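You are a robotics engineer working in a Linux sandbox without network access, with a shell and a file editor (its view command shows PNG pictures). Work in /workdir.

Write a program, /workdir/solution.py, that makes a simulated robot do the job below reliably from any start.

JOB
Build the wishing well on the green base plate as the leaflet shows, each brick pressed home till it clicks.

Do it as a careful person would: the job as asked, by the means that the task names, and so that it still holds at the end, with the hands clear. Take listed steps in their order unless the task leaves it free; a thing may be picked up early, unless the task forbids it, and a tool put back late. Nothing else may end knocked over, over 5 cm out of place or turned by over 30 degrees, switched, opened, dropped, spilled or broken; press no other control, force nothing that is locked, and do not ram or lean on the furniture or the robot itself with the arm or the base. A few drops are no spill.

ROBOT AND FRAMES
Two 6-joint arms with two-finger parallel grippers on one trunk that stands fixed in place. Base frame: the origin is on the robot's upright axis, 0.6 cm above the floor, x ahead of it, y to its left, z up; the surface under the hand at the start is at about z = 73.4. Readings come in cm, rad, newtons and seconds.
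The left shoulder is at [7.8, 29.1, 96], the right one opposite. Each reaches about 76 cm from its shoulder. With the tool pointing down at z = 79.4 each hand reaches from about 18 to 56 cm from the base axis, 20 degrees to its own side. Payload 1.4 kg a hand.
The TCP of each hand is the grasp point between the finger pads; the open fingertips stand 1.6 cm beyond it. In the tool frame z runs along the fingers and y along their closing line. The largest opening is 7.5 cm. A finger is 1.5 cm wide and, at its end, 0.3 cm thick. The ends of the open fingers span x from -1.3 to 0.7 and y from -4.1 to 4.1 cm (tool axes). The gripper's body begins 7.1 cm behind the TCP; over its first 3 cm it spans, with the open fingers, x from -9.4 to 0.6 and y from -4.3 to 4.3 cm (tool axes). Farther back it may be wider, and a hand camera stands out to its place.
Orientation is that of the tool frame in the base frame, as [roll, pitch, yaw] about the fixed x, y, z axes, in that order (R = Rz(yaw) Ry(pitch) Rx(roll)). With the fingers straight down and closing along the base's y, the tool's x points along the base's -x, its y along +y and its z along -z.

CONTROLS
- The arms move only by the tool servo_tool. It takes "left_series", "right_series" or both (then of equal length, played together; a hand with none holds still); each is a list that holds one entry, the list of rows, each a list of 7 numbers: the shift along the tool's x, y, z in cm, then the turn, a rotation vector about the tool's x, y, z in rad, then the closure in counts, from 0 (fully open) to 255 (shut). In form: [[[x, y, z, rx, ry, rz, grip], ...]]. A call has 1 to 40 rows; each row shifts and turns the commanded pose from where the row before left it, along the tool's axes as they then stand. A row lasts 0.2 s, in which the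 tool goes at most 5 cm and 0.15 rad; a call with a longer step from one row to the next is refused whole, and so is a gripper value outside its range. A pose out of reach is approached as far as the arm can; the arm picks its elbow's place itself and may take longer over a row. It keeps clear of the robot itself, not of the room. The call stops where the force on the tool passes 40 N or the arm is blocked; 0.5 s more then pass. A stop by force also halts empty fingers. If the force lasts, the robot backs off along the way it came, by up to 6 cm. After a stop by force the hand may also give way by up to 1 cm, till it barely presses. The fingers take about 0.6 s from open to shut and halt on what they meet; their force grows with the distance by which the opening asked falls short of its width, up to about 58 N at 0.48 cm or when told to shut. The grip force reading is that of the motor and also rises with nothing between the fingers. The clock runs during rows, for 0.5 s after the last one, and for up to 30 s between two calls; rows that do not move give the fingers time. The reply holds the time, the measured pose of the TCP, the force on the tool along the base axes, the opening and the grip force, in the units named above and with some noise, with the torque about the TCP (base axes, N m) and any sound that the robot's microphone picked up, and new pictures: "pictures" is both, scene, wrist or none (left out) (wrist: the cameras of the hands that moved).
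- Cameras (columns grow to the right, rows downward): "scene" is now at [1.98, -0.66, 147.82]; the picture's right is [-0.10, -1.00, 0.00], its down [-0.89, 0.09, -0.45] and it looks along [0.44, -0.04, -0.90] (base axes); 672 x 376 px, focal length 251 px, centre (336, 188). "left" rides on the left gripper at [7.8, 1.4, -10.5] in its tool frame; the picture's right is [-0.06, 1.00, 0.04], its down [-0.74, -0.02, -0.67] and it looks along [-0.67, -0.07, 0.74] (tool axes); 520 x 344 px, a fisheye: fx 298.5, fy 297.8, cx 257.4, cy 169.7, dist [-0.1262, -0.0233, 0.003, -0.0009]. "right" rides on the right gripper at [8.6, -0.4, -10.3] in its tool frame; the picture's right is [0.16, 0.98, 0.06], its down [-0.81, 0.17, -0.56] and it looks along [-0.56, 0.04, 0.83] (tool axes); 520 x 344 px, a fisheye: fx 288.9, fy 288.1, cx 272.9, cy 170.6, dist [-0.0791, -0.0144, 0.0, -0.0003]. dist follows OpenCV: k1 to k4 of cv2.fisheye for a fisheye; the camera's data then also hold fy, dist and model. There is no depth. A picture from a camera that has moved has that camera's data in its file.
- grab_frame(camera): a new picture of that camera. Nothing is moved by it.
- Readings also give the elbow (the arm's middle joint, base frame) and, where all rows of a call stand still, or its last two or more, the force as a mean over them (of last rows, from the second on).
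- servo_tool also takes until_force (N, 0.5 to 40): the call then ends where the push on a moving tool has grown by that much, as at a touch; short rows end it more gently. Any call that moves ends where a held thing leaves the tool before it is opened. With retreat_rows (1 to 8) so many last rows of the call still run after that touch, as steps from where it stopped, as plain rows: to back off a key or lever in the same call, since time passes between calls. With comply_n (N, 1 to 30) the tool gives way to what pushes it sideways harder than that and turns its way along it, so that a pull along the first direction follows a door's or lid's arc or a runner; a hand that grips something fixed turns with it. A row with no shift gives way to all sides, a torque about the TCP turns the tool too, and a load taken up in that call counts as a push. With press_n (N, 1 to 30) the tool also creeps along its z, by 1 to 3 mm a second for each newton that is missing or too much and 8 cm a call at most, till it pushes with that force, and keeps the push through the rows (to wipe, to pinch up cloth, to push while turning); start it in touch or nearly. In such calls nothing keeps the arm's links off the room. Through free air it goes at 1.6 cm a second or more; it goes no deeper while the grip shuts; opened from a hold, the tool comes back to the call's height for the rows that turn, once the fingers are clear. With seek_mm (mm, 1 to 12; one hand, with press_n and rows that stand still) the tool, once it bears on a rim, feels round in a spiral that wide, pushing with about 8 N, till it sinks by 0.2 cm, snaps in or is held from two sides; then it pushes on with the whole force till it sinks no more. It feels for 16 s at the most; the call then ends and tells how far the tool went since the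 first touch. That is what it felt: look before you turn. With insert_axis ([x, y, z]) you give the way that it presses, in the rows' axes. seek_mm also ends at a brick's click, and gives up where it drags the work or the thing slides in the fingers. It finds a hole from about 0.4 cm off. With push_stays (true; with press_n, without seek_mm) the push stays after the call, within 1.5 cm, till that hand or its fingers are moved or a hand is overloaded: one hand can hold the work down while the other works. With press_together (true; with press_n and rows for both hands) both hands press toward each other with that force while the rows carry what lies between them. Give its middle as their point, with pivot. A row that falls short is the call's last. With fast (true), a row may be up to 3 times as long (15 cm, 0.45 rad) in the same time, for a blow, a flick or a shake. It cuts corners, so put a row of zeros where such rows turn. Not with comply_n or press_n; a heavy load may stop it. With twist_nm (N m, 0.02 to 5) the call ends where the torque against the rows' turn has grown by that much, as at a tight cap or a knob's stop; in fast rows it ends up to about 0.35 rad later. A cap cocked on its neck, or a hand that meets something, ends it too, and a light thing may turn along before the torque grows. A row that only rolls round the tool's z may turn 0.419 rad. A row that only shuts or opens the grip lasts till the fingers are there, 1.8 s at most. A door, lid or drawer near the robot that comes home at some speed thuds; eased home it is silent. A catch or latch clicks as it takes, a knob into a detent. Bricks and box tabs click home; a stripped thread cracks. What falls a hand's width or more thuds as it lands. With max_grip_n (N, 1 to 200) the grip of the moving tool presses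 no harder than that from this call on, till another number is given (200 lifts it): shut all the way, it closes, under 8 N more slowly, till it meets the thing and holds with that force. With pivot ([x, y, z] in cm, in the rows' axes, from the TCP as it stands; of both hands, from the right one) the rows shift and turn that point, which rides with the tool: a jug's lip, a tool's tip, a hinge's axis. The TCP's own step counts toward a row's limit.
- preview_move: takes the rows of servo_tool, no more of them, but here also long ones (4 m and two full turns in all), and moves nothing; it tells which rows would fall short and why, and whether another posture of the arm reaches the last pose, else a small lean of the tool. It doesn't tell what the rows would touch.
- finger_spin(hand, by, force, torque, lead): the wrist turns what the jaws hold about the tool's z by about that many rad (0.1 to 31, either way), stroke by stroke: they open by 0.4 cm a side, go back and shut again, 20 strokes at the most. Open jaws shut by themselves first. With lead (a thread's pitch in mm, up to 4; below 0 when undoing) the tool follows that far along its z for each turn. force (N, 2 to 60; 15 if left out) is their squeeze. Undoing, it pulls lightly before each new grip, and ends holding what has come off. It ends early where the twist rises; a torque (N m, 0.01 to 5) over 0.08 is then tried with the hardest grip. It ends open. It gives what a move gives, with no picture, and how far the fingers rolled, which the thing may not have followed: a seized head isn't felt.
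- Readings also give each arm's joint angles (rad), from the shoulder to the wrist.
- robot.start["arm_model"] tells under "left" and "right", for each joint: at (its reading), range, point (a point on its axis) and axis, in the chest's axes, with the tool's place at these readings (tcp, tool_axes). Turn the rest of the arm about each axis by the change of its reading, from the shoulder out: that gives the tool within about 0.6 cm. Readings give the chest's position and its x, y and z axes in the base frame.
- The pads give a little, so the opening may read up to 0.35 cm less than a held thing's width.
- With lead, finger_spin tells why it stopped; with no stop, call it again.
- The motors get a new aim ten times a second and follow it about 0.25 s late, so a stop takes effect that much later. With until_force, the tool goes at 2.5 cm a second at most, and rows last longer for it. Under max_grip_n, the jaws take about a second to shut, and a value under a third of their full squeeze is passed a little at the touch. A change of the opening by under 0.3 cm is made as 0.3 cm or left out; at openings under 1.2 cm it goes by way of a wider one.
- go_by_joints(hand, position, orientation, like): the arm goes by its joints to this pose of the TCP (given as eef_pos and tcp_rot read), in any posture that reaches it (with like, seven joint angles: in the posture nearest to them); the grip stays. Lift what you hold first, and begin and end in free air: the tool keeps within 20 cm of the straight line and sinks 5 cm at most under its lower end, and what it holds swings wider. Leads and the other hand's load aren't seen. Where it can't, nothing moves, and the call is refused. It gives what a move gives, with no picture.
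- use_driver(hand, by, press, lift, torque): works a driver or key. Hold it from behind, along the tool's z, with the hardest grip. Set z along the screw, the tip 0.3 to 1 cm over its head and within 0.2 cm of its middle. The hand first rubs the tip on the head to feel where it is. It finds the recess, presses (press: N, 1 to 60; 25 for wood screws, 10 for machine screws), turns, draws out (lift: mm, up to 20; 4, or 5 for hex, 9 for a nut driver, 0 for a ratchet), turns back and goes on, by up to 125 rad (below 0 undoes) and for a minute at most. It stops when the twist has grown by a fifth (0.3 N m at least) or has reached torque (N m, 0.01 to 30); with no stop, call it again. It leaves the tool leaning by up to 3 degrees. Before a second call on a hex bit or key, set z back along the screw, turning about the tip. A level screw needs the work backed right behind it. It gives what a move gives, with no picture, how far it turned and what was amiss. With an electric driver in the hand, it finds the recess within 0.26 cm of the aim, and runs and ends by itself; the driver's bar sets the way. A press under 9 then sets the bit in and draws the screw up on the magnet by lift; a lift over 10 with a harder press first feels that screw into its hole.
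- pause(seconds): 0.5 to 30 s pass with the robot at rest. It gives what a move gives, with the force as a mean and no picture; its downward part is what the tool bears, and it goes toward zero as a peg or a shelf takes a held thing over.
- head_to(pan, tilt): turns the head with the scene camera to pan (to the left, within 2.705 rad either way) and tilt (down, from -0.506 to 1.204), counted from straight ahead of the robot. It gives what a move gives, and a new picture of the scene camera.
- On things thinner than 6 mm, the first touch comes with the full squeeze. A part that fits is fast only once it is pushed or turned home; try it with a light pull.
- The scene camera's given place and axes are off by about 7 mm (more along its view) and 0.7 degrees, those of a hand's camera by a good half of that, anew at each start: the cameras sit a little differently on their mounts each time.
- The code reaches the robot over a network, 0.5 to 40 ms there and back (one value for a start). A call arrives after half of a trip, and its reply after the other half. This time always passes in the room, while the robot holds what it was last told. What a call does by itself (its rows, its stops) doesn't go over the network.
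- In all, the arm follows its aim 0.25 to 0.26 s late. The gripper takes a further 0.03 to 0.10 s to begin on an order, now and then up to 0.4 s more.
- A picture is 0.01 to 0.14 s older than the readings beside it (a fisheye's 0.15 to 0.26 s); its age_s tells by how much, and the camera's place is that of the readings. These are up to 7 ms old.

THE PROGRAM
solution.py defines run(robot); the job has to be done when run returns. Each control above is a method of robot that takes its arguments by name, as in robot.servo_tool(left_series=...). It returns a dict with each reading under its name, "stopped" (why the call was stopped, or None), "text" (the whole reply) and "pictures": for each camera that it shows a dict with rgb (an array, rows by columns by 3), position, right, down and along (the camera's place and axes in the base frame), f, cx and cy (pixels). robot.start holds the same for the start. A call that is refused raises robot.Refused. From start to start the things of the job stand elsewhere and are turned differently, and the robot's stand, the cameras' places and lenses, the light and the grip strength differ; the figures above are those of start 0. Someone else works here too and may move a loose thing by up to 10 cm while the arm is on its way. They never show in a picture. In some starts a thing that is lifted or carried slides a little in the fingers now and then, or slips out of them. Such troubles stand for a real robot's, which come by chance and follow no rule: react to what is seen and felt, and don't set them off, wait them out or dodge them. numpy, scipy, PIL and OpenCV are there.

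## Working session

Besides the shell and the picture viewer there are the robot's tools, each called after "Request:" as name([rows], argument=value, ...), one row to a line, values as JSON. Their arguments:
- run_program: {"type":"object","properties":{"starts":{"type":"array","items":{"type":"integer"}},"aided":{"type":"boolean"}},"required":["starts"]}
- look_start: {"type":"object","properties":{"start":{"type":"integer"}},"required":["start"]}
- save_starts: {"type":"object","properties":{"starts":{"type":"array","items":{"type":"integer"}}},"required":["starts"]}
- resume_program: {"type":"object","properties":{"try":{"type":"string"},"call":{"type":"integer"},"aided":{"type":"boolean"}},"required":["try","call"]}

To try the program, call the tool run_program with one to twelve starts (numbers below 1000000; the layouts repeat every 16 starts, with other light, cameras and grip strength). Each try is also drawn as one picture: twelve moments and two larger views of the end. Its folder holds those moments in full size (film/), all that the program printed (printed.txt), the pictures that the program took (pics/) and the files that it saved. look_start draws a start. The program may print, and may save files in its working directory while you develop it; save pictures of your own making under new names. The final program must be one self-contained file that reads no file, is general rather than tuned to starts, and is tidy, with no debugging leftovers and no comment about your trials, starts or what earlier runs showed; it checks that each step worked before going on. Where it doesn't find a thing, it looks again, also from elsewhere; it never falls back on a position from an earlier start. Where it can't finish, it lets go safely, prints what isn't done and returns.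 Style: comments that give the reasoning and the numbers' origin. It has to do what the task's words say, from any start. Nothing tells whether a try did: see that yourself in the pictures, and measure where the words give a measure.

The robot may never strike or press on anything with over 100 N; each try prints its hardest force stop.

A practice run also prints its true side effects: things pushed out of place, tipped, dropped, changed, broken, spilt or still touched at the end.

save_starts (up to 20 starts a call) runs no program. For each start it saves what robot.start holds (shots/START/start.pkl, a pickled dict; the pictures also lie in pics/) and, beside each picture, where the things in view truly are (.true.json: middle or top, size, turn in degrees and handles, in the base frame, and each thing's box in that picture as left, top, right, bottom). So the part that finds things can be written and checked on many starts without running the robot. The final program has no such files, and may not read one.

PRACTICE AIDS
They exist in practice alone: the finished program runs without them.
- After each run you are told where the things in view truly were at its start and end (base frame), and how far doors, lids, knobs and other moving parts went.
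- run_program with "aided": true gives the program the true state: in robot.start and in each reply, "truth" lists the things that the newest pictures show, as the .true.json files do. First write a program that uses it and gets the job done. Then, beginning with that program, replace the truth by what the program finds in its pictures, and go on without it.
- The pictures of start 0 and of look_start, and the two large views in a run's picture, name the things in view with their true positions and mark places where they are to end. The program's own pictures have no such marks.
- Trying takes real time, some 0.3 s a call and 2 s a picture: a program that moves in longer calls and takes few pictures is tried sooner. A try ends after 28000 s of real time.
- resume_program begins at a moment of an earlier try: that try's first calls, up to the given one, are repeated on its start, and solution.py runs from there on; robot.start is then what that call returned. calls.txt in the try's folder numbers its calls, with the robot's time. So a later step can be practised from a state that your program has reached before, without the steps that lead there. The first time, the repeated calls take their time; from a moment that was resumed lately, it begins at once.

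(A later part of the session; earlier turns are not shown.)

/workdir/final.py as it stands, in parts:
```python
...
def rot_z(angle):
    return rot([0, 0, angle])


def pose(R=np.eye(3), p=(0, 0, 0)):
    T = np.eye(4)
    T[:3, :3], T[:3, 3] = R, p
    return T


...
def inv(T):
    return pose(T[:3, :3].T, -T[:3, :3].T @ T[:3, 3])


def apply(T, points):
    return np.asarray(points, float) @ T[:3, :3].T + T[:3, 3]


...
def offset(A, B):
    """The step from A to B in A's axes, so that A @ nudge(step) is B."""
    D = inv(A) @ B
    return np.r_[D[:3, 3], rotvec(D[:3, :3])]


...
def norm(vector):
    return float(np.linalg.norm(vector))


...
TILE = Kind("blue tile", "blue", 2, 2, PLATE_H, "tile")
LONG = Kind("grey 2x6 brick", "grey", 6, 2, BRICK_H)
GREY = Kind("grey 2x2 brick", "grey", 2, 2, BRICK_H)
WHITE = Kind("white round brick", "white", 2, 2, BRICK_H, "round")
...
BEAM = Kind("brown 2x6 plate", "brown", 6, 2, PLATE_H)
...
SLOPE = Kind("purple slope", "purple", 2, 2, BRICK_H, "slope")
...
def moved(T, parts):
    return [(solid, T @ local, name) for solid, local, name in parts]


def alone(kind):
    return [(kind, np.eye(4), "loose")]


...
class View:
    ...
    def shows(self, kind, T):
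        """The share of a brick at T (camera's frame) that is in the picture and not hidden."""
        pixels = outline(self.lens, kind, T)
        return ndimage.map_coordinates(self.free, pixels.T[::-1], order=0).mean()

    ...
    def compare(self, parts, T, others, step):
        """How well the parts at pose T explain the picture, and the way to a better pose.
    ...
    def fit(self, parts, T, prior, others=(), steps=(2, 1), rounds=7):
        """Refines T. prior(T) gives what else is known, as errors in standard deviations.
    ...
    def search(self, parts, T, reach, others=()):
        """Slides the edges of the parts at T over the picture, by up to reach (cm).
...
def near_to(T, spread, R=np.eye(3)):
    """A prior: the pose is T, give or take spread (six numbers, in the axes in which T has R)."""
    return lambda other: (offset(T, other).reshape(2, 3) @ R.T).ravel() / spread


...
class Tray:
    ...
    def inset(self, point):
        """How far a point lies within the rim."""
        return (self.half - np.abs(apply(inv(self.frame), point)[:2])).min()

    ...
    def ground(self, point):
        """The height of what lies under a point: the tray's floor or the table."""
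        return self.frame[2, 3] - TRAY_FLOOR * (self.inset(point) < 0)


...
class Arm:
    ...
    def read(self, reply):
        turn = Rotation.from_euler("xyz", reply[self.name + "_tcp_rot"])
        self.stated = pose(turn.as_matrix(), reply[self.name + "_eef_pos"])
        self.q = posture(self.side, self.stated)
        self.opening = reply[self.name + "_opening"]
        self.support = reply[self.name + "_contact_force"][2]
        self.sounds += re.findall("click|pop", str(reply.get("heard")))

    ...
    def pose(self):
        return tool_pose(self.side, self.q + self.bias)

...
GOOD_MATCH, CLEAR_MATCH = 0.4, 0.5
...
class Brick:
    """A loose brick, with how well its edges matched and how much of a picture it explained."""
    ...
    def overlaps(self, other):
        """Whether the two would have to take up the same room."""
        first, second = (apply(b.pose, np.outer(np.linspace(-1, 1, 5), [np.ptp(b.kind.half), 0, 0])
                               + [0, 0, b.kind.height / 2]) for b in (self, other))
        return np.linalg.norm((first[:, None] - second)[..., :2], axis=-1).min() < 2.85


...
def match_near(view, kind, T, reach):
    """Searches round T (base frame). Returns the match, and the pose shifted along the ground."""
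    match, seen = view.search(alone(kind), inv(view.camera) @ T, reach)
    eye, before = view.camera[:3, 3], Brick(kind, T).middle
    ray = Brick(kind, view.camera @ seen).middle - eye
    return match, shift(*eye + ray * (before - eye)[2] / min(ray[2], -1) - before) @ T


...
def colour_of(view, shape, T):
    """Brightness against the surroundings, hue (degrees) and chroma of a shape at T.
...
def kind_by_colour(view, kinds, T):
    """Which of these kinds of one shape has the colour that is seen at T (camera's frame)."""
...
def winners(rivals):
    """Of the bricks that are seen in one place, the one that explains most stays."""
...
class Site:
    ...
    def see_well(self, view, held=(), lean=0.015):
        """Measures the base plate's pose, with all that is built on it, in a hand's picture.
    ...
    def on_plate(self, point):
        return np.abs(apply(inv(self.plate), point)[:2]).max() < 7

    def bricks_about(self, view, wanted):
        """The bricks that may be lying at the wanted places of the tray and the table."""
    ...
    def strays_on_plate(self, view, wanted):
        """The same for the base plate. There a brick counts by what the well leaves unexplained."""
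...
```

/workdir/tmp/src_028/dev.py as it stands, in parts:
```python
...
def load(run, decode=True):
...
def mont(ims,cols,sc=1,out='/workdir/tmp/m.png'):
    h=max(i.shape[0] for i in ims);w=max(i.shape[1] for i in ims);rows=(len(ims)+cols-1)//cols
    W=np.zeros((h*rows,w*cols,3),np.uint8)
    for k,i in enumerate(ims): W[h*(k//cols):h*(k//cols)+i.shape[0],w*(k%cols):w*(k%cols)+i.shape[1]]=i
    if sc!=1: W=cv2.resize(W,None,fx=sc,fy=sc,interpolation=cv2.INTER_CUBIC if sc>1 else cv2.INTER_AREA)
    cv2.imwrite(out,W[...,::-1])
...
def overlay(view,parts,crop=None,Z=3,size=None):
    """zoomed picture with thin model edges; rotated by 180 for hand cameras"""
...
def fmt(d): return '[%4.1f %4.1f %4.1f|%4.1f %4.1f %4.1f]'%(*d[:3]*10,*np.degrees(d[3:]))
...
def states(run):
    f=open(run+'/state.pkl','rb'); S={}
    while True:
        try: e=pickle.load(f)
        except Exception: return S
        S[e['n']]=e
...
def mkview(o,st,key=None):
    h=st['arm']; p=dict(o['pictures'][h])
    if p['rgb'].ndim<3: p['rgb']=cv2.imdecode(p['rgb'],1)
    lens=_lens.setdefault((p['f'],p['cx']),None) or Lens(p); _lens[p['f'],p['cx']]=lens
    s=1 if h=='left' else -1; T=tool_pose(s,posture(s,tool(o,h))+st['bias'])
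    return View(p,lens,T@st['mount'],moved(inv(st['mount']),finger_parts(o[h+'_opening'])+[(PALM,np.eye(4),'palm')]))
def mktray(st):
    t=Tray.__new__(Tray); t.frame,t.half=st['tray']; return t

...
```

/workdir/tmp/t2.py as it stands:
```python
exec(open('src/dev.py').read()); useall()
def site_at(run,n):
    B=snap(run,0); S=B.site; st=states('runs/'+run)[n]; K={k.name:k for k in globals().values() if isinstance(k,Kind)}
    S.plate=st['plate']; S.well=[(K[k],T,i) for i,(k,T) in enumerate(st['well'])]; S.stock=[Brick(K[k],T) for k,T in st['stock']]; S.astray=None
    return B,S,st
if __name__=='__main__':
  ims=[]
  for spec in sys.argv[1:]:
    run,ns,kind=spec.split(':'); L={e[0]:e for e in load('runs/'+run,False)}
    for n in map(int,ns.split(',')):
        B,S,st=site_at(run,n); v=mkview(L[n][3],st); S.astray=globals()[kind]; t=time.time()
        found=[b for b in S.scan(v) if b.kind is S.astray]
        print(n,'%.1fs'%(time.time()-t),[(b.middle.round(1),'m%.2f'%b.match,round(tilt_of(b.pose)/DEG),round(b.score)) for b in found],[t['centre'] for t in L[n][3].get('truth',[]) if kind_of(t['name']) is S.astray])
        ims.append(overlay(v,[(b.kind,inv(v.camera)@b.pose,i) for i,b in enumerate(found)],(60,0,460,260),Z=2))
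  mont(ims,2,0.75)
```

```bash
cd /workdir && grep -H " check " runs/02[6789]_*/exp.txt | sed 's/runs.//; s/.exp.txt//' | awk '{for(i=1;i<=NF;i++) if($i ~ /^m[0-9]\./) print substr($i,2), $0}' | sort -n | head -30 | cut -c1-150; grep -h " check " runs/02[6789]_*/exp.txt | wc -l; grep -c REGRASP runs/02[6789]_*/exp.txt | grep -v ":0"
```

```text
0.28 027_start41: 89    check [ 0.7 -1.2  4.2|-0.2 -0.0 21.7] rawz 3.8 m0.28 []
0.28 029_start137:788    check [-3.0 -3.2  0.4|-0.8  0.6 -0.1] rawz 0.4 m0.28 []
0.30 027_start41: 78    check [ 0.8 -1.1  4.2|-0.4 -0.3 21.7] rawz 4.0 m0.30 []
0.30 028_start66:327    check [ 0.2  0.3  0.0| 0.4  0.2  0.5] rawz 0.1 m0.30 []
0.31 029_start135:402    check [ 0.2  0.1  0.9|-0.7 -2.1 -0.4] rawz -0.1 m0.31 []
0.32 028_start75:356    check [-0.3 -0.3  0.0|-1.0 -0.1 -0.1] rawz 0.5 m0.32 ['click']
0.33 026_start62:488    check [-0.1 -0.1  0.3|-1.6  0.1  0.1] rawz 0.8 m0.33 []
0.33 027_start41:354    check [-0.1  0.1  0.6|-0.1  0.3  0.1] rawz 0.3 m0.33 []
0.34 026_start31:657    check [ 0.0  0.0  0.0| 0.1  0.3 -0.1] rawz -0.5 m0.34 ['click']
0.34 027_start31:380    check [ 0.0  0.3  0.3| 0.7 -0.4  0.2] rawz -0.4 m0.34 ['click']
0.34 028_start75:305    check [ 0.0 -0.1  0.6| 2.1 -1.0  0.5] rawz 1.4 m0.34 []
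0.35 027_start62:437    check [-0.1 -0.4  0.3|-0.8 -0.6  0.0] rawz 0.6 m0.35 []
0.35 028_start84:419    check [-0.0  0.4  0.3| 1.1 -0.4 -0.0] rawz 0.0 m0.35 ['click']
0.35 029_start130:326    check [ 0.0  0.0  0.6|-1.2  0.4  0.5] rawz 0.6 m0.35 []
0.36 027_start62:359    check [-0.0  0.3  0.3| 0.7 -0.4  0.5] rawz 0.5 m0.36 []
0.36 028_start75:573    check [-3.9 -1.4 -12.1|-5.1  2.3 -4.7] rawz -12.1 m0.36 []
0.36 028_start76:619    check [ 0.2  0.3  0.0| 1.3 -0.9  0.0] rawz -1.0 m0.36 []
0.36 029_start148:307    check [ 0.1 -0.0  0.3|-0.3 -0.1  0.4] rawz -0.1 m0.36 ['click']
0.37 026_start36:527    check [ 0.1  0.4  0.3| 0.8 -1.1  0.0] rawz 0.1 m0.37 []
0.37 026_start62:499    check [ 0.0  0.4  0.0| 1.1  0.3  0.5] rawz 0.5 m0.37 ['click']
0.37 026_start62:630    check [ 0.0 -0.1  0.3| 0.7 -1.0  0.1] rawz 0.5 m0.37 []
0.37 027_start41:365    check [-0.1 -0.1  0.3|-0.3 -0.9  0.0] rawz 0.5 m0.37 ['click']
0.37 028_start77:311    check [-0.7 -0.4  0.0|-1.4  1.5  0.3] rawz 0.7 m0.37 ['click']
0.37 028_start78:467    check [-0.0 -0.1  0.3|-0.2 -0.4  0.2] rawz 0.5 m0.37 ['click']
0.37 029_start130:386    check [-0.3 -0.2  1.2|-1.8  0.1  0.3] rawz -0.2 m0.37 ['click']
0.37 029_start132:370    check [-0.3 -0.3  0.0|-1.6  0.4  0.2] rawz 0.3 m0.37 ['click']
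0.37 029_start142:382    check [-0.2 -0.4  0.3|-1.4 -1.2  0.2] rawz 1.3 m0.37 []
0.37 029_start143:291    check [ 0.0 -0.3  0.0|-0.8 -0.4 -0.0] rawz 0.9 m0.37 ['click']
0.38 027_start31:317    check [-0.2  0.3  0.0| 0.4 -0.8  0.1] rawz 0.5 m0.38 []
0.38 027_start31:369    check [ 0.1  0.4  0.3| 0.8 -1.3  0.1] rawz 0.8 m0.38 []
1143
runs/026_start24/exp.txt:1
runs/026_start32/exp.txt:3
runs/026_start33/exp.txt:1
runs/026_start37/exp.txt:1
runs/027_start24/exp.txt:1
runs/027_start36/exp.txt:2
runs/027_start41/exp.txt:1
runs/028_start66/exp.txt:2
runs/028_start75/exp.txt:1
runs/028_start77/exp.txt:1
runs/028_start85/exp.txt:1
runs/029_start137/exp.txt:1
runs/029_start138/exp.txt:1
```

```bash
cd /workdir && for f in $(grep -l REGRASP runs/02[3-9]_*/exp.txt); do echo $f; grep -A4 -B1 REGRASP $f | grep -v "^--" | grep -v "rests\|slide" | sed 's/ hand \[.*\] m/ m/; s/  */ /g' | cut -c1-110; done
```

```text
runs/024_start4/exp.txt
 80 check [ 5.1 0.1 4.2| 0.2 -3.1 0.2] rawz 5.6 m0.70 []
 80 REGRASP
 88 miss [ 0.6 -0.2 2.5| 0.4 8.4 -0.1] m0.50 SLID
 91 check [ 2.0 -0.1 4.2| 0.9 -3.3 0.7] rawz 5.0 m0.73 []
 91 REGRASP
 98 miss [ 0.7 0.0 6.0| 1.0 -2.8 0.6] m0.45
102 miss [-2.1 -0.1 0.3|-0.4 3.1 -0.0] m0.53 SLID
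118 check [ 2.3 -0.1 4.2| 1.2 -1.8 0.2] rawz 4.3 m0.72 []
118 REGRASP
126 miss [ 1.6 -0.3 1.7|-0.2 10.5 -0.5] m0.53 SLID
129 check [-0.0 -0.2 3.6| 0.2 -10.9 -0.4] rawz 4.1 m0.78 []
137 ! heard: click
runs/026_start24/exp.txt
579 check [ 0.3 -5.4 4.2|-0.0 0.3 1.0] rawz 4.4 m0.55 []
579 REGRASP
587 miss [ 0.1 -6.2 3.6|-0.8 0.4 0.2] m0.14 SLID
593 miss [ 1.6 -0.8 3.1| 0.1 -0.2 -0.1] m0.09 SLID
runs/026_start32/exp.txt
235 check [-0.2 -4.4 4.2| 0.5 -0.0 0.4] rawz 5.0 m0.90 []
235 REGRASP
242 miss [ 0.0 2.3 4.3| 5.6 -0.3 1.4] m0.18 SLID
248 miss [ 0.6 -5.4 3.6| 2.1 -0.2 -0.0] m0.41 SLID
359 check [-0.1 -3.9 4.2| 0.3 -0.3 -0.3] rawz 4.8 m0.88 []
359 REGRASP
366 miss [ 0.2 4.2 2.9|18.9 -0.3 -0.0] m0.13 SLID
368 miss [ 0.3 -3.0 10.0| 5.9 -0.5 1.1] m0.10 SLID
372 miss [ 1.5 -2.3 8.5|11.4 0.5 -0.9] m0.02 SLID
712 check [ 4.7 -0.0 4.2| 0.2 -0.4 0.6] rawz 5.3 m0.89 []
712 REGRASP
719 miss [ 3.8 0.5 4.7|-0.0 -0.8 0.7] m0.23 SLID
724 miss [-0.0 -0.1 3.5|-0.4 0.7 -0.1] m0.28 SLID
runs/026_start33/exp.txt
 92 check [-0.2 -1.8 4.2|-3.4 -2.4 0.2] rawz 4.7 m0.77 []
 92 REGRASP
101 TROUBLE the blue tile has slipped from the fingers
105 sweep [ 52. -17. 75.] 16 [(array([ 52., -17., 77.]), 0.87, 0)]
105 STEP 2 blue tile t=256 cost 6.1 [ 51.71 -17.06 76.76]
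107 hover [('blue tile', 0.9, 1, array([ 0.3, 0.1, -0.3]))]
runs/026_start37/exp.txt
407 check [ 2.6 0.0 4.2| 0.3 -1.7 0.6] rawz 4.1 m0.75 []
407 REGRASP
414 miss [-0.5 0.5 0.3| 0.6 -1.2 1.5] m-0.02 SLID
420 miss [-4.6 0.2 1.3| 0.5 -7.9 0.6] m0.27 SLID
runs/027_start24/exp.txt
465 check [-1.6 -0.5 1.2|-1.1 -9.1 1.5] rawz 1.2 m0.48 []
465 REGRASP
475 miss [-1.3 -0.6 0.8|-0.1 -5.1 -1.0] m0.47
481 miss [ 0.9 -0.5 2.5|-0.6 -2.1 -0.3] m0.49
runs/027_start36/exp.txt
108 check [ 1.0 1.4 4.2|-1.0 0.5 -0.2] rawz 3.6 m0.85 []
108 REGRASP
118 miss [ 0.6 2.2 3.3|-0.1 0.2 -0.1] m0.69
123 miss [ 0.1 0.2 3.3| 0.4 0.3 -0.2] m0.65
140 check [ 0.4 1.6 4.2|-0.8 -0.1 -0.3] rawz 3.5 m0.74 []
140 REGRASP
150 miss [-0.4 0.2 2.4| 0.2 -0.7 0.1] m0.66
155 miss [-0.5 0.1 2.3|-0.3 -0.5 0.1] m0.65
runs/027_start41/exp.txt
 89 check [ 0.7 -1.2 4.2|-0.2 -0.0 21.7] rawz 3.8 m0.28 []
 89 REGRASP
 97 miss [ 0.0 0.0 3.7|-0.2 0.3 -0.2] m0.60
102 miss [-0.0 0.0 3.4| 0.1 0.2 0.2] m0.60
runs/028_start66/exp.txt
 79 check [ 0.2 1.8 4.2|-0.2 0.1 0.2] rawz 4.5 m0.88 []
 79 REGRASP
 87 miss [-0.2 -0.1 3.4|-0.4 -0.5 0.1] m0.58
 90 miss [-0.2 -0.3 3.2|-0.3 -0.5 -0.2] m0.61
716 check [ 1.4 -1.7 4.2| 0.3 0.0 -1.1] rawz 3.3 m0.64 []
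716 REGRASP
726 miss [ 1.8 -2.2 3.8| 0.8 0.1 0.2] m0.44
731 miss [ 0.9 -1.3 3.9| 0.5 0.4 -0.1] m0.45
runs/028_start75/exp.txt
434 check [ 0.3 -0.1 2.1|-4.9 -3.4 0.6] rawz 1.0 m0.39 []
434 REGRASP
445 miss [ 0.9 -3.1 -1.5|-3.7 -3.5 -0.3] m0.36 SLID
451 miss [ 0.9 -2.1 -1.1| 0.8 -1.4 -0.5] m0.32
runs/028_start77/exp.txt
850 check [ 2.1 -0.5 -0.4|-1.3 -4.3 0.1] rawz -0.4 m0.57 ['click']
850 REGRASP
859 miss [-0.1 -0.3 0.9| 0.2 -1.2 -0.7] m0.52
860 press 9 [] [-0.3 -0.1 -0.4]
865 check [ 0.4 -0.1 1.2|-0.2 -2.9 0.0] rawz -1.2 m0.60 ['click']
runs/028_start85/exp.txt
896 check [ 3.5 -1.1 4.2| 0.5 -1.1 -3.0] rawz 3.3 m0.63 []
896 REGRASP
907 miss [ 3.2 -1.2 4.4| 0.0 0.0 -0.3] m0.55
915 miss [ 0.9 0.1 3.0| 0.6 1.6 0.3] m0.55
runs/029_start137/exp.txt
788 check [-3.0 -3.2 0.4|-0.8 0.6 -0.1] rawz 0.4 m0.28 []
788 REGRASP
798 TROUBLE the purple slope has slipped from the fingers
804 sweep [ 40. -10. 75.] 2 []
806 sweep [ 40. -11. 75.] 3 [(array([ 40., -13., 85.]), 0.51, 0)]
806 STEP 9 purple slope t=1272 cost 0.9 [ 39.88 -12.96 85.29]
runs/029_start138/exp.txt
939 check [ 0.0 0.9 2.7| 0.3 0.0 -0.8] rawz 2.4 m0.54 []
939 REGRASP
950 miss [-0.5 0.3 3.0| 0.5 0.1 -0.3] m0.50
954 miss [-0.3 0.2 3.1| 0.3 -0.1 -0.3] m0.49
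```

```bash
cd /workdir && export OMP_NUM_THREADS=1 OPENBLAS_NUM_THREADS=1 && cat > tmp/c2.py <<'E'
exec(open('tmp/t2.py').read().split("if __name__")[0])
run='029_start137'; L={e[0]:e for e in load('runs/'+run,False)}
CLEAR_MATCH=0.35; GOOD_MATCH=0.35
ims=[]
for n in (788,804,806,808,813,818,823,828):
    B,S,st=site_at(run,n); v=mkview(L[n][3],st); S.astray=SLOPE
    print(n)
    r=winners(list(S.strays_on_plate(v,lambda p:norm(p-[39.9,-12.9,85.3])<9))); print('  ->',[(b.middle,b.match,b.score) for b in r])
    ims.append(overlay(v,[(b.kind,inv(v.camera)@b.pose,i) for i,b in enumerate(r)],(140,0,400,220),Z=2))
mont(ims,4,0.75)
E
python tmp/c2.py
```

```text
788
    on plate [-0.63  0.1  10.23] tilt 1 m 0.55 20 16
    on plate [-0.63  0.1  10.23] tilt 1 m 0.56 21 19
    on plate [-0.63  0.1  10.23] tilt 1 m 0.55 20 16
    on plate [-0.63  0.1  10.23] tilt 1 m 0.55 21 19
  -> [(array([ 40.52, -11.71,  85.26]), 0.5580182075500488, 21.143552183050616)]
804
  -> []
806
    on plate [-1.67  0.73 10.28] tilt 1 m 0.51 10 10
    on plate [-1.67  0.73 10.27] tilt 0 m 0.51 10 12
    on plate [-1.67  0.74 10.29] tilt 1 m 0.51 10 10
    on plate [-1.67  0.73 10.28] tilt 0 m 0.51 10 12
  -> [(array([ 39.88, -12.96,  85.29]), 0.5138665437698364, 9.65454441061505)]
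808
  -> []
813
  -> []
818
  -> []
823
  -> []
828
  -> []
```

View /workdir/tmp/m.png

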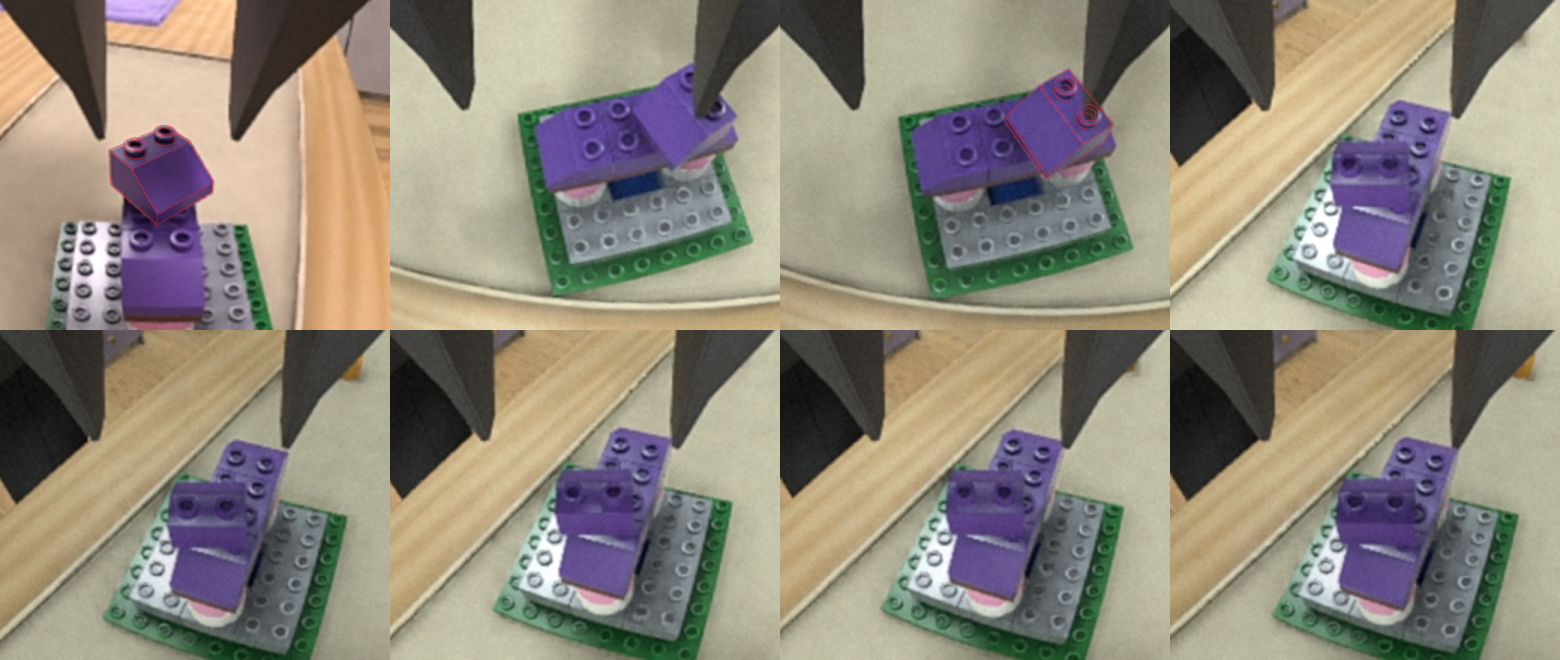

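```bash
cd /workdir && export OMP_NUM_THREADS=1 OPENBLAS_NUM_THREADS=1 && cat > tmp/c3.py <<'E'
exec(open('tmp/t2.py').read().split("if __name__")[0])
run='029_start137'; L={e[0]:e for e in load('runs/'+run,False)}
ims=[]
def refit(S,v,b,plate):
    T=inv(v.camera)@match_near(v,b.kind,b.pose,1.5)[1]
    T,gain=v.fit(alone(b.kind),T,near_to(T,[1,1,.5,.01,.01,.1],b.pose[:3,:3]),v.hand)
    m=v.search(alone(b.kind),T,0)[0]
    P=inv(v.camera)@plate
    bare=v.compare(S.well,P,v.hand,1)[0]
    g=v.compare(S.well+moved(inv(P)@T,alone(b.kind)),P,v.hand,1)[0]-bare
    return T,m,gain,g
for n in (808,813,818,823,828):
    B,S,st=site_at(run,n); v=mkview(L[n][3],st); S.astray=SLOPE
    b=[b for b in S.stock if S.on_plate(b.middle)][0]
    plate,sure=S.see_well(v)
    T,m,gain,g=refit(S,v,b,plate); print(n,'m %.2f gain %.1f unexpl %.1f'%(m,gain,g),fmt(offset(b.pose,v.camera@T)))
    ims.append(overlay(v,[(b.kind,T,0)],(140,0,400,220),Z=2))
# negatives: phantom slopes on the roof where there is none
for n in (744,):
    B,S,st=site_at(run,n); v=mkview(L[n][3],st)
    st2=states('runs/'+run)[748]; K={k.name:k for k in globals().values() if isinstance(k,Kind)}
    S.well=[(K[k],T,i) for i,(k,T) in enumerate(st2['well'])]
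    plate,sure=S.see_well(v)
    for x in (-3,-1.6,0,1.6,3):
      for z in (7.2,9.3):
        print(x,z,['%.2f/%.0f/%.0f'%refit(S,v,Brick(SLOPE,plate@pose(rot_z(y),(x,0,z))),plate)[1:] for y in np.arange(0,6.2,np.pi/4)])
mont(ims,5,0.6)
E
python tmp/c3.py
```

```text
808 m 0.44 gain 32.4 unexpl 35.6 [ 0.9 -3.9  0.8|-0.2 -0.3 -0.1]
813 m 0.48 gain 28.5 unexpl 26.6 [ 0.2 -4.3 -4.0|-0.6 -0.1  0.4]
818 m 0.47 gain 28.9 unexpl 29.2 [ 0.7 -3.1 -1.1|-0.1 -0.6  0.3]
823 m 0.38 gain 33.1 unexpl 29.8 [ 1.8 -3.8 -1.6| 0.0 -0.5  0.4]
828 m 0.48 gain 27.5 unexpl 26.5 [-0.6 -4.2 -2.9|-0.2 -0.2 -0.0]
-3 7.2 ['0.32/16/-6', '0.12/13/-18', '0.33/27/-3', '0.17/18/-23', '0.47/44/0', '0.17/16/-25', '0.28/38/-3', '0.17/15/-23']
-3 9.3 ['0.20/18/-54', '0.18/13/-45', '0.24/25/-54', '0.11/11/-62', '0.24/13/-61', '0.12/12/-61', '0.26/18/-51', '0.10/15/-47']
-1.6 7.2 ['0.31/41/0', '0.08/13/-27', '0.33/27/-3', '0.12/7/-7', '0.47/44/0', '0.08/8/-19', '0.28/38/-3', '0.10/18/-33']
-1.6 9.3 ['0.27/18/-47', '0.14/13/-50', '0.24/25/-54', '0.11/19/-66', '0.25/19/-54', '0.11/22/-70', '0.26/18/-51', '0.17/27/-41']
0 7.2 ['0.28/24/-0', '0.10/10/-32', '0.33/27/-3', '0.17/15/-22', '0.40/29/-1', '0.09/8/-17', '0.34/28/-1', '0.18/14/-21']
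0 9.3 ['0.28/24/-22', '0.12/14/-17', '0.16/27/-51', '0.10/15/-38', '0.36/22/-10', '0.13/19/-50', '0.20/19/-56', '0.13/22/-42']
1.6 7.2 ['0.58/31/8', '0.16/17/-19', '0.26/29/-7', '0.25/15/-14', '0.40/29/-1', '0.19/19/-21', '0.34/30/0', '0.07/14/-19']
1.6 9.3 ['0.49/27/-5', '0.15/21/-30', '0.25/27/-34', '0.15/19/-31', '0.17/23/-36', '0.09/16/-31', '0.17/23/-29', '0.15/22/-42']
3 7.2 ['0.58/31/8', '0.10/17/-17', '0.27/28/-8', '0.24/15/-12', '0.40/29/-1', '0.17/19/-19', '0.34/30/0', '0.07/13/-19']
3 9.3 ['0.24/26/-18', '0.12/20/-25', '0.25/24/-16', '0.17/16/-29', '0.39/22/-6', '0.11/13/-16', '0.17/18/-27', '0.13/16/-18']
```

View /workdir/tmp/m.png

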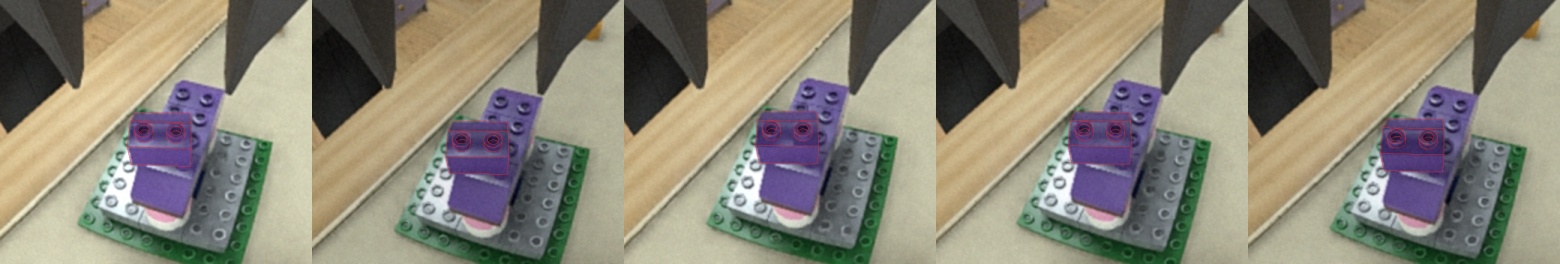

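```bash
cd /workdir && export OMP_NUM_THREADS=1 OPENBLAS_NUM_THREADS=1 && grep -H -B2 "not where it was" runs/02[89]_*/exp.txt | grep -v 137 | grep "hover\|TROUBLE\|STEP" | sed 's/runs.//; s/.exp.txt//; s/array//g; s/  */ /g' | cut -c1-230; cat > tmp/c4.py <<'E'
exec(open('tmp/t2.py').read().split("if __name__")[0])
ims=[]
for run,n,kind in (('029_start130',187,LONG),('029_start130',468,WHITE),('029_start136',239,GREY)):
    L={e[0]:e for e in load('runs/'+run,False)}
    B,S,st=site_at(run,n); v=mkview(L[n][3],st)
    b=min([b for b in S.stock if b.kind is kind],key=lambda b:norm(b.middle-v.camera[:3,3]))
    T=inv(v.camera)@match_near(v,b.kind,b.pose,1.5)[1]
    T,gain=v.fit(alone(b.kind),T,near_to(T,[1,1,.5,.01,.01,.1],b.pose[:3,:3]),v.hand)
    m=v.search(alone(b.kind),T,0)[0]
    print(run,n,'m %.2f gain %.1f'%(m,gain),fmt(offset(b.pose,v.camera@T)),colour_of(v,kind,T),v.shows(kind,T))
    print([(x.kind.name,round(x.match,2),round(x.score,1),x.middle-b.middle) for x in S.bricks_about(v,lambda p:norm(p-b.middle)<9)])
    ims.append(overlay(v,[(b.kind,T,0)],(110,0,430,220),Z=2))
mont(ims,3,0.75)
E
python tmp/c4.py
```

```text
028_start64-271 STEP 4 grey 2x2 brick t=432 cost 1.3 [ 53.55 -21.75 74.19]
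028_start64-273 hover [('grey 2x2 brick', 0.69, 0, ([-2.2, 2.6, 0.3])), ('pink round brick', 0.68, 1, ([ 1.3, -8.3, 0.2]))]
028_start64:273 TROUBLE the grey 2x2 brick is not where it was
028_start67-589 STEP 8 purple 2x2 brick t=923 cost 6.2 [23.18 17.29 75.01]
028_start67-591 hover [('purple slope', 0.67, 1, ([0.4, 0.1, 0.3]))]
028_start67:591 TROUBLE the purple 2x2 brick is not where it was
028_start81-451 STEP 5 white round brick t=664 cost 2.9 [47.82 11.08 75.81]
028_start81-453 hover []
028_start81:453 TROUBLE the white round brick is not where it was
028_start84-246 STEP 3 grey 2x6 brick t=457 cost 1.7 [ 59.01 -38.11 74.89]
028_start84-248 hover [('purple slope', 0.72, 1, ([-2.1, 8.7, -0. ])), ('brown 2x6 plate', 0.63, 1, ([0. , 0.1, 0.7])), ('pink round brick', 0.57, 0, ([0.9, 5.3, 0. ]))]
028_start84:248 TROUBLE the grey 2x6 brick is not where it was
028_start84-532 STEP 5 white round brick t=860 cost 5.3 [41.59 31.43 74.45]
028_start84-535 hover [('white round brick', 0.68, 0, ([-3.5, 6. , -0.2]))]
028_start84:535 TROUBLE the white round brick is not where it was
029_start129- 83 STEP 3 grey 2x6 brick t=229 cost 1.4 [ 39.83 -47.02 75.73]
029_start129- 85 hover [('grey 2x6 brick', 0.45, 1, ([1.4, 3.4, 0.4]))]
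029_start129: 85 TROUBLE the grey 2x6 brick is not where it was
029_start130-182 STEP 3 grey 2x6 brick t=368 cost 2.3 [38.6 14.91 74.55]
029_start130-187 hover [('purple slope', 0.75, 1, ([-8.5, 4.7, 0.2])), ('grey 2x2 brick', 0.49, 0, ([-0. , -2.9, 0.6]))]
029_start130:187 TROUBLE the grey 2x6 brick is not where it was
029_start130-465 STEP 5 white round brick t=991 cost 2.7 [45.76 15.25 75.05]
029_start130-468 hover [('purple slope', 0.68, 0, ([ 6.3, 4.6, -0.6]))]
029_start130:468 TROUBLE the white round brick is not where it was
029_start132-235 STEP 3 grey 2x6 brick t=462 cost 9.7 [ 65.22 -43.64 74.81]
029_start132-237 hover [('grey 2x2 brick', 0.6, 0, ([-3. , -1.4, 0.1]))]
029_start132:237 TROUBLE the grey 2x6 brick is not where it was
029_start136-235 STEP 4 grey 2x2 brick t=424 cost 1.5 [44.83 17.86 75.51]
029_start136-239 hover [('grey 2x2 brick', 0.56, 0, ([-7.6, -0.4, 0. ])), ('pink round brick', 0.67, 0, ([ 7.1, -7.6, -0.1])), ('grey 2x2 brick', 0.63, 0, ([-5.1, 5.2, 0.1]))]
029_start136:239 TROUBLE the grey 2x2 brick is not where it was
029_start130 187 m 0.49 gain 60.3 [-3.3  1.4  6.9|-0.1  1.1 -0.1] (np.float32(-1.119184), np.float32(-94.255196), np.float32(0.08315918)) 1.0
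[('grey 2x2 brick', 0.49, np.float64(7.3), array([-0.05, -2.88,  0.59])), ('grey 2x6 brick', 0.4, np.float64(6.7), array([ 0.06, -1.33,  0.68])), ('grey 2x2 brick', 0.49, np.float64(7.3), array([-0.05, -2.87,  0.59])), ('grey 2x2 brick', 0.49, np.float64(7.2), array([-0.05, -2.87,  0.59])), ('purple slope', 0.75, np.float64(27.0), array([-8.5 ,  4.67,  0.23])), ('purple 2x2 brick', 0.56, np.float64(10.8), array([-8.54,  4.82,  0.11]))]
029_start130 468 m 0.38 gain 31.1 [-2.0 -0.7 -5.0|-0.2 -0.0  0.3] (np.float32(-0.24061012), np.float32(31.812973), np.float32(0.055258412)) 1.0
[('purple slope', 0.68, np.float64(17.4), array([ 6.33,  4.64, -0.58])), ('purple 2x2 brick', 0.43, np.float64(6.4), array([ 6.43,  4.66, -0.66])), ('purple slope', 0.68, np.float64(17.3), array([ 6.34,  4.65, -0.59])), ('purple 2x2 brick', 0.43, np.float64(6.4), array([ 6.44,  4.67, -0.67])), ('purple slope', 0.68, np.float64(17.3), array([ 6.34,  4.65, -0.59])), ('purple 2x2 brick', 0.44, np.float64(6.4), array([ 6.44,  4.67, -0.66]))]
029_start136 239 m 0.63 gain 31.4 [-2.5 -2.2  0.4| 0.2  0.1  0.9] (np.float32(-0.9863548), np.float32(-104.370186), np.float32(0.10338715)) 0.90625
[('grey 2x2 brick', 0.56, np.float64(13.1), array([-2.68, -5.95,  0.01])), ('grey 2x2 brick', 0.63, np.float64(12.3), array([-0.16, -0.3 ,  0.05])), ('white round brick', 0.5, np.float64(4.5), array([-0.16, -0.2 ,  0.37])), ('grey 2x2 brick', 0.62, np.float64(12.0), array([-0.15, -0.3 ,  0.03])), ('white round brick', 0.51, np.float64(4.6), array([-0.16, -0.2 ,  0.39]))]
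```

View /workdir/tmp/m.png

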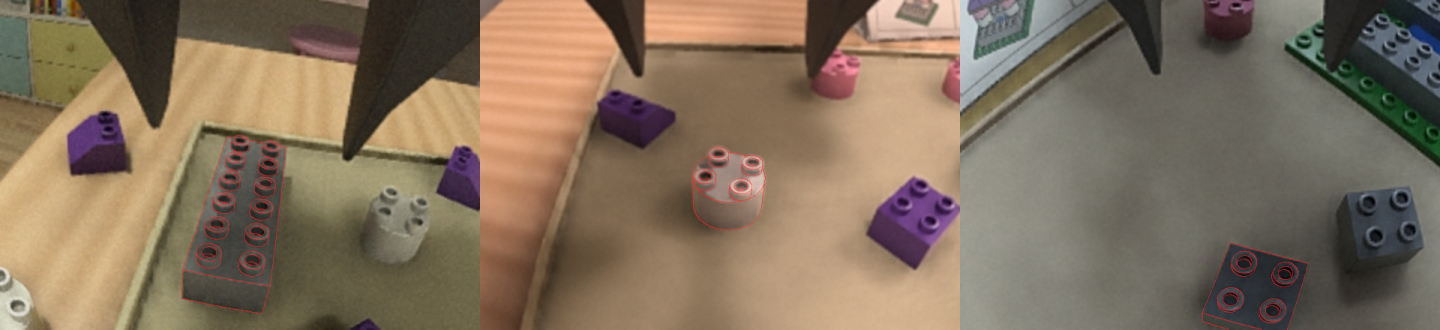

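```bash
cd /workdir && export OMP_NUM_THREADS=1 OPENBLAS_NUM_THREADS=1 && cat > tmp/c5.py <<'E'
exec(open('tmp/t2.py').read().split("if __name__")[0])
import re
rng=np.random.default_rng(0)
def refit(v,b):
    T=inv(v.camera)@match_near(v,b.kind,b.pose,1.5)[1]
    T,gain=v.fit(alone(b.kind),T,near_to(T,[1,1,.5,.01,.01,.1],b.pose[:3,:3]),v.hand)
    return v.search(alone(b.kind),T,0)[0],gain,bool(kind_by_colour(v,[b.kind],T)),(v.camera@T-b.pose)[2,3]
out=[]
K={k.name:k for k in globals().values() if isinstance(k,Kind)}
for run in sys.argv[2:]:
    L={e[0]:e for e in load('runs/'+run,False)}; ST=states('runs/'+run); keys=sorted(ST)
    ns=[int(l.split()[0]) for l in open('runs/'+run+'/exp.txt') if ' hover ' in l]
    for n in ns:
        st=ST[n]; nx=ST[keys[keys.index(n)+1]] if n!=keys[-1] else st; v=mkview(L[n][3],st); tray=mktray(st)
        stock=[Brick(K[k],T) for k,T in nx['stock']]
        def plain(b): T=inv(v.camera)@b.pose; return norm(T[:3,3])<27 and v.shows(b.kind,T)>0.9
        for b in stock:
            if plain(b): out.append((1,run,n,b.kind.name,*refit(v,b)))
        c=0
        for _ in range(60):
            p=v.camera[:3,3]+np.r_[rng.uniform(-14,14,2),0]; p[2]=tray.ground(p)
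            b=Brick([WHITE,GREY,LONG,TILE,SLOPE,BEAM][rng.integers(6)],pose(rot_z(rng.uniform(0,6.3)),p))
            if plain(b) and np.abs(apply(inv(st['plate']),p)[:2]).max()>8 and not any(b.overlaps(o) for o in stock) and tray.inset(p)>-6:
                out.append((0,run,n,b.kind.name,*refit(v,b))); c+=1
                if c>=7: break
pickle.dump(out,open('tmp/c5_%s.pkl'%sys.argv[1],'wb'))
E
timeout 550 python tmp/c5.py a 029_start129 029_start130 029_start131 029_start133 028_start81 028_start75 & timeout 550 python tmp/c5.py b 029_start135 029_start136 029_start138 029_start142 029_start143 028_start66; wait
python - <<'E'
import pickle,numpy as np
o=pickle.load(open('/workdir/tmp/c5_a.pkl','rb'))+pickle.load(open('/workdir/tmp/c5_b.pkl','rb'))
P=[e for e in o if e[0]];N=[e for e in o if not e[0]];print(len(P),len(N))
for e in sorted(P,key=lambda e:e[4])[:14]: print(e[1:4],'m%.2f g%.0f'%e[4:6],e[6],'%.1f'%e[7])
print('min gain',sorted(round(e[5]) for e in P)[:15])
for e in sorted(N,key=lambda e:-e[4])[:20]: print(e[1:4],'m%.2f g%.0f'%e[4:6],e[6],'%.1f'%e[7])
E
```

```text
469 1711
('029_start142', 396, 'grey 2x2 brick') m0.01 g-4 True 0.3
('029_start142', 623, 'pink round brick') m0.06 g-4 False -0.3
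('029_start135', 965, 'purple slope') m0.07 g-0 False 0.3
('029_start133', 178, 'grey 2x6 brick') m0.10 g18 True 1.2
('029_start142', 700, 'pink round brick') m0.11 g-0 False 0.6
('029_start142', 543, 'white round brick') m0.18 g10 False -0.3
('029_start138', 598, 'grey 2x6 brick') m0.19 g23 False 0.1
('029_start138', 841, 'grey 2x6 brick') m0.19 g15 True 1.0
('029_start138', 377, 'grey 2x6 brick') m0.20 g35 False 0.0
('028_start81', 178, 'white round brick') m0.39 g31 True -0.1
('029_start130', 473, 'white round brick') m0.40 g20 True -0.0
('028_start66', 452, 'white round brick') m0.40 g37 True -0.0
('029_start129', 38, 'grey 2x2 brick') m0.41 g24 True 0.1
('028_start81', 462, 'white round brick') m0.42 g41 True 0.0
min gain [-4, -4, 0, 0, 10, 13, 13, 13, 15, 15, 16, 16, 18, 19, 19]
('029_start136', 278, 'grey 2x2 brick') m0.77 g46 False -0.1
('029_start133', 941, 'white round brick') m0.77 g87 False 0.1
('029_start143', 587, 'blue tile') m0.76 g36 False 1.4
('029_start133', 38, 'white round brick') m0.73 g57 False -0.3
('029_start142', 414, 'grey 2x2 brick') m0.71 g62 True 0.0
('029_start130', 677, 'grey 2x2 brick') m0.71 g43 False 0.1
('029_start133', 462, 'blue tile') m0.66 g10 False -0.3
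('029_start142', 396, 'grey 2x2 brick') m0.66 g47 True -0.3
('029_start130', 677, 'purple slope') m0.64 g37 True 0.3
('028_start66', 292, 'blue tile') m0.64 g31 False 1.1
('029_start130', 860, 'blue tile') m0.63 g36 False 1.3
('029_start130', 473, 'blue tile') m0.62 g34 False 0.6
('029_start133', 374, 'grey 2x2 brick') m0.60 g26 False 0.2
('028_start81', 637, 'blue tile') m0.57 g17 False 0.2
('028_start66', 678, 'blue tile') m0.57 g22 False 0.1
('029_start143', 171, 'blue tile') m0.57 g13 False 0.3
('029_start135', 913, 'blue tile') m0.57 g19 False -0.0
('028_start81', 602, 'blue tile') m0.56 g16 False 0.3
('029_start136', 668, 'white round brick') m0.54 g22 False 0.6
('029_start129', 340, 'blue tile') m0.53 g16 False 0.7
```

```bash
cd /workdir && python - <<'E'
import pickle,numpy as np
o=pickle.load(open('/workdir/tmp/c5_a.pkl','rb'))+pickle.load(open('/workdir/tmp/c5_b.pkl','rb'))
N=[e for e in o if not e[0]]
for k in sorted({e[3] for e in N}):
    n=[e for e in N if e[3]==k]
    print(k,len(n),'>.4:',sum(e[4]>.4 for e in n),' >.4&col',sum(e[4]>.4 and e[6] for e in n),' .3-.4:',sum(.3<e[4]<=.4 for e in n),'col:',[(e[1][-3:],e[2],'%.2f/%.0f'%e[4:6]) for e in n if .3<e[4]<=.4 and e[6]])
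P=[e for e in o if e[0] and e[4]>.3]
print('true w/o colour',[(e[1][-3:],e[2],e[3],'%.2f'%e[4]) for e in P if not e[6]])
E
```

```text
blue tile 310 >.4: 22  >.4&col 0  .3-.4: 23 col: []
brown 2x6 plate 179 >.4: 0  >.4&col 0  .3-.4: 0 col: []
grey 2x2 brick 339 >.4: 5  >.4&col 2  .3-.4: 3 col: [('135', 554, '0.30/19')]
grey 2x6 brick 204 >.4: 0  >.4&col 0  .3-.4: 0 col: []
purple slope 336 >.4: 3  >.4&col 1  .3-.4: 5 col: [('130', 860, '0.30/33'), ('138', 434, '0.37/24'), ('143', 793, '0.34/31')]
white round brick 343 >.4: 11  >.4&col 0  .3-.4: 5 col: [('131', 944, '0.30/11')]
true w/o colour []
```

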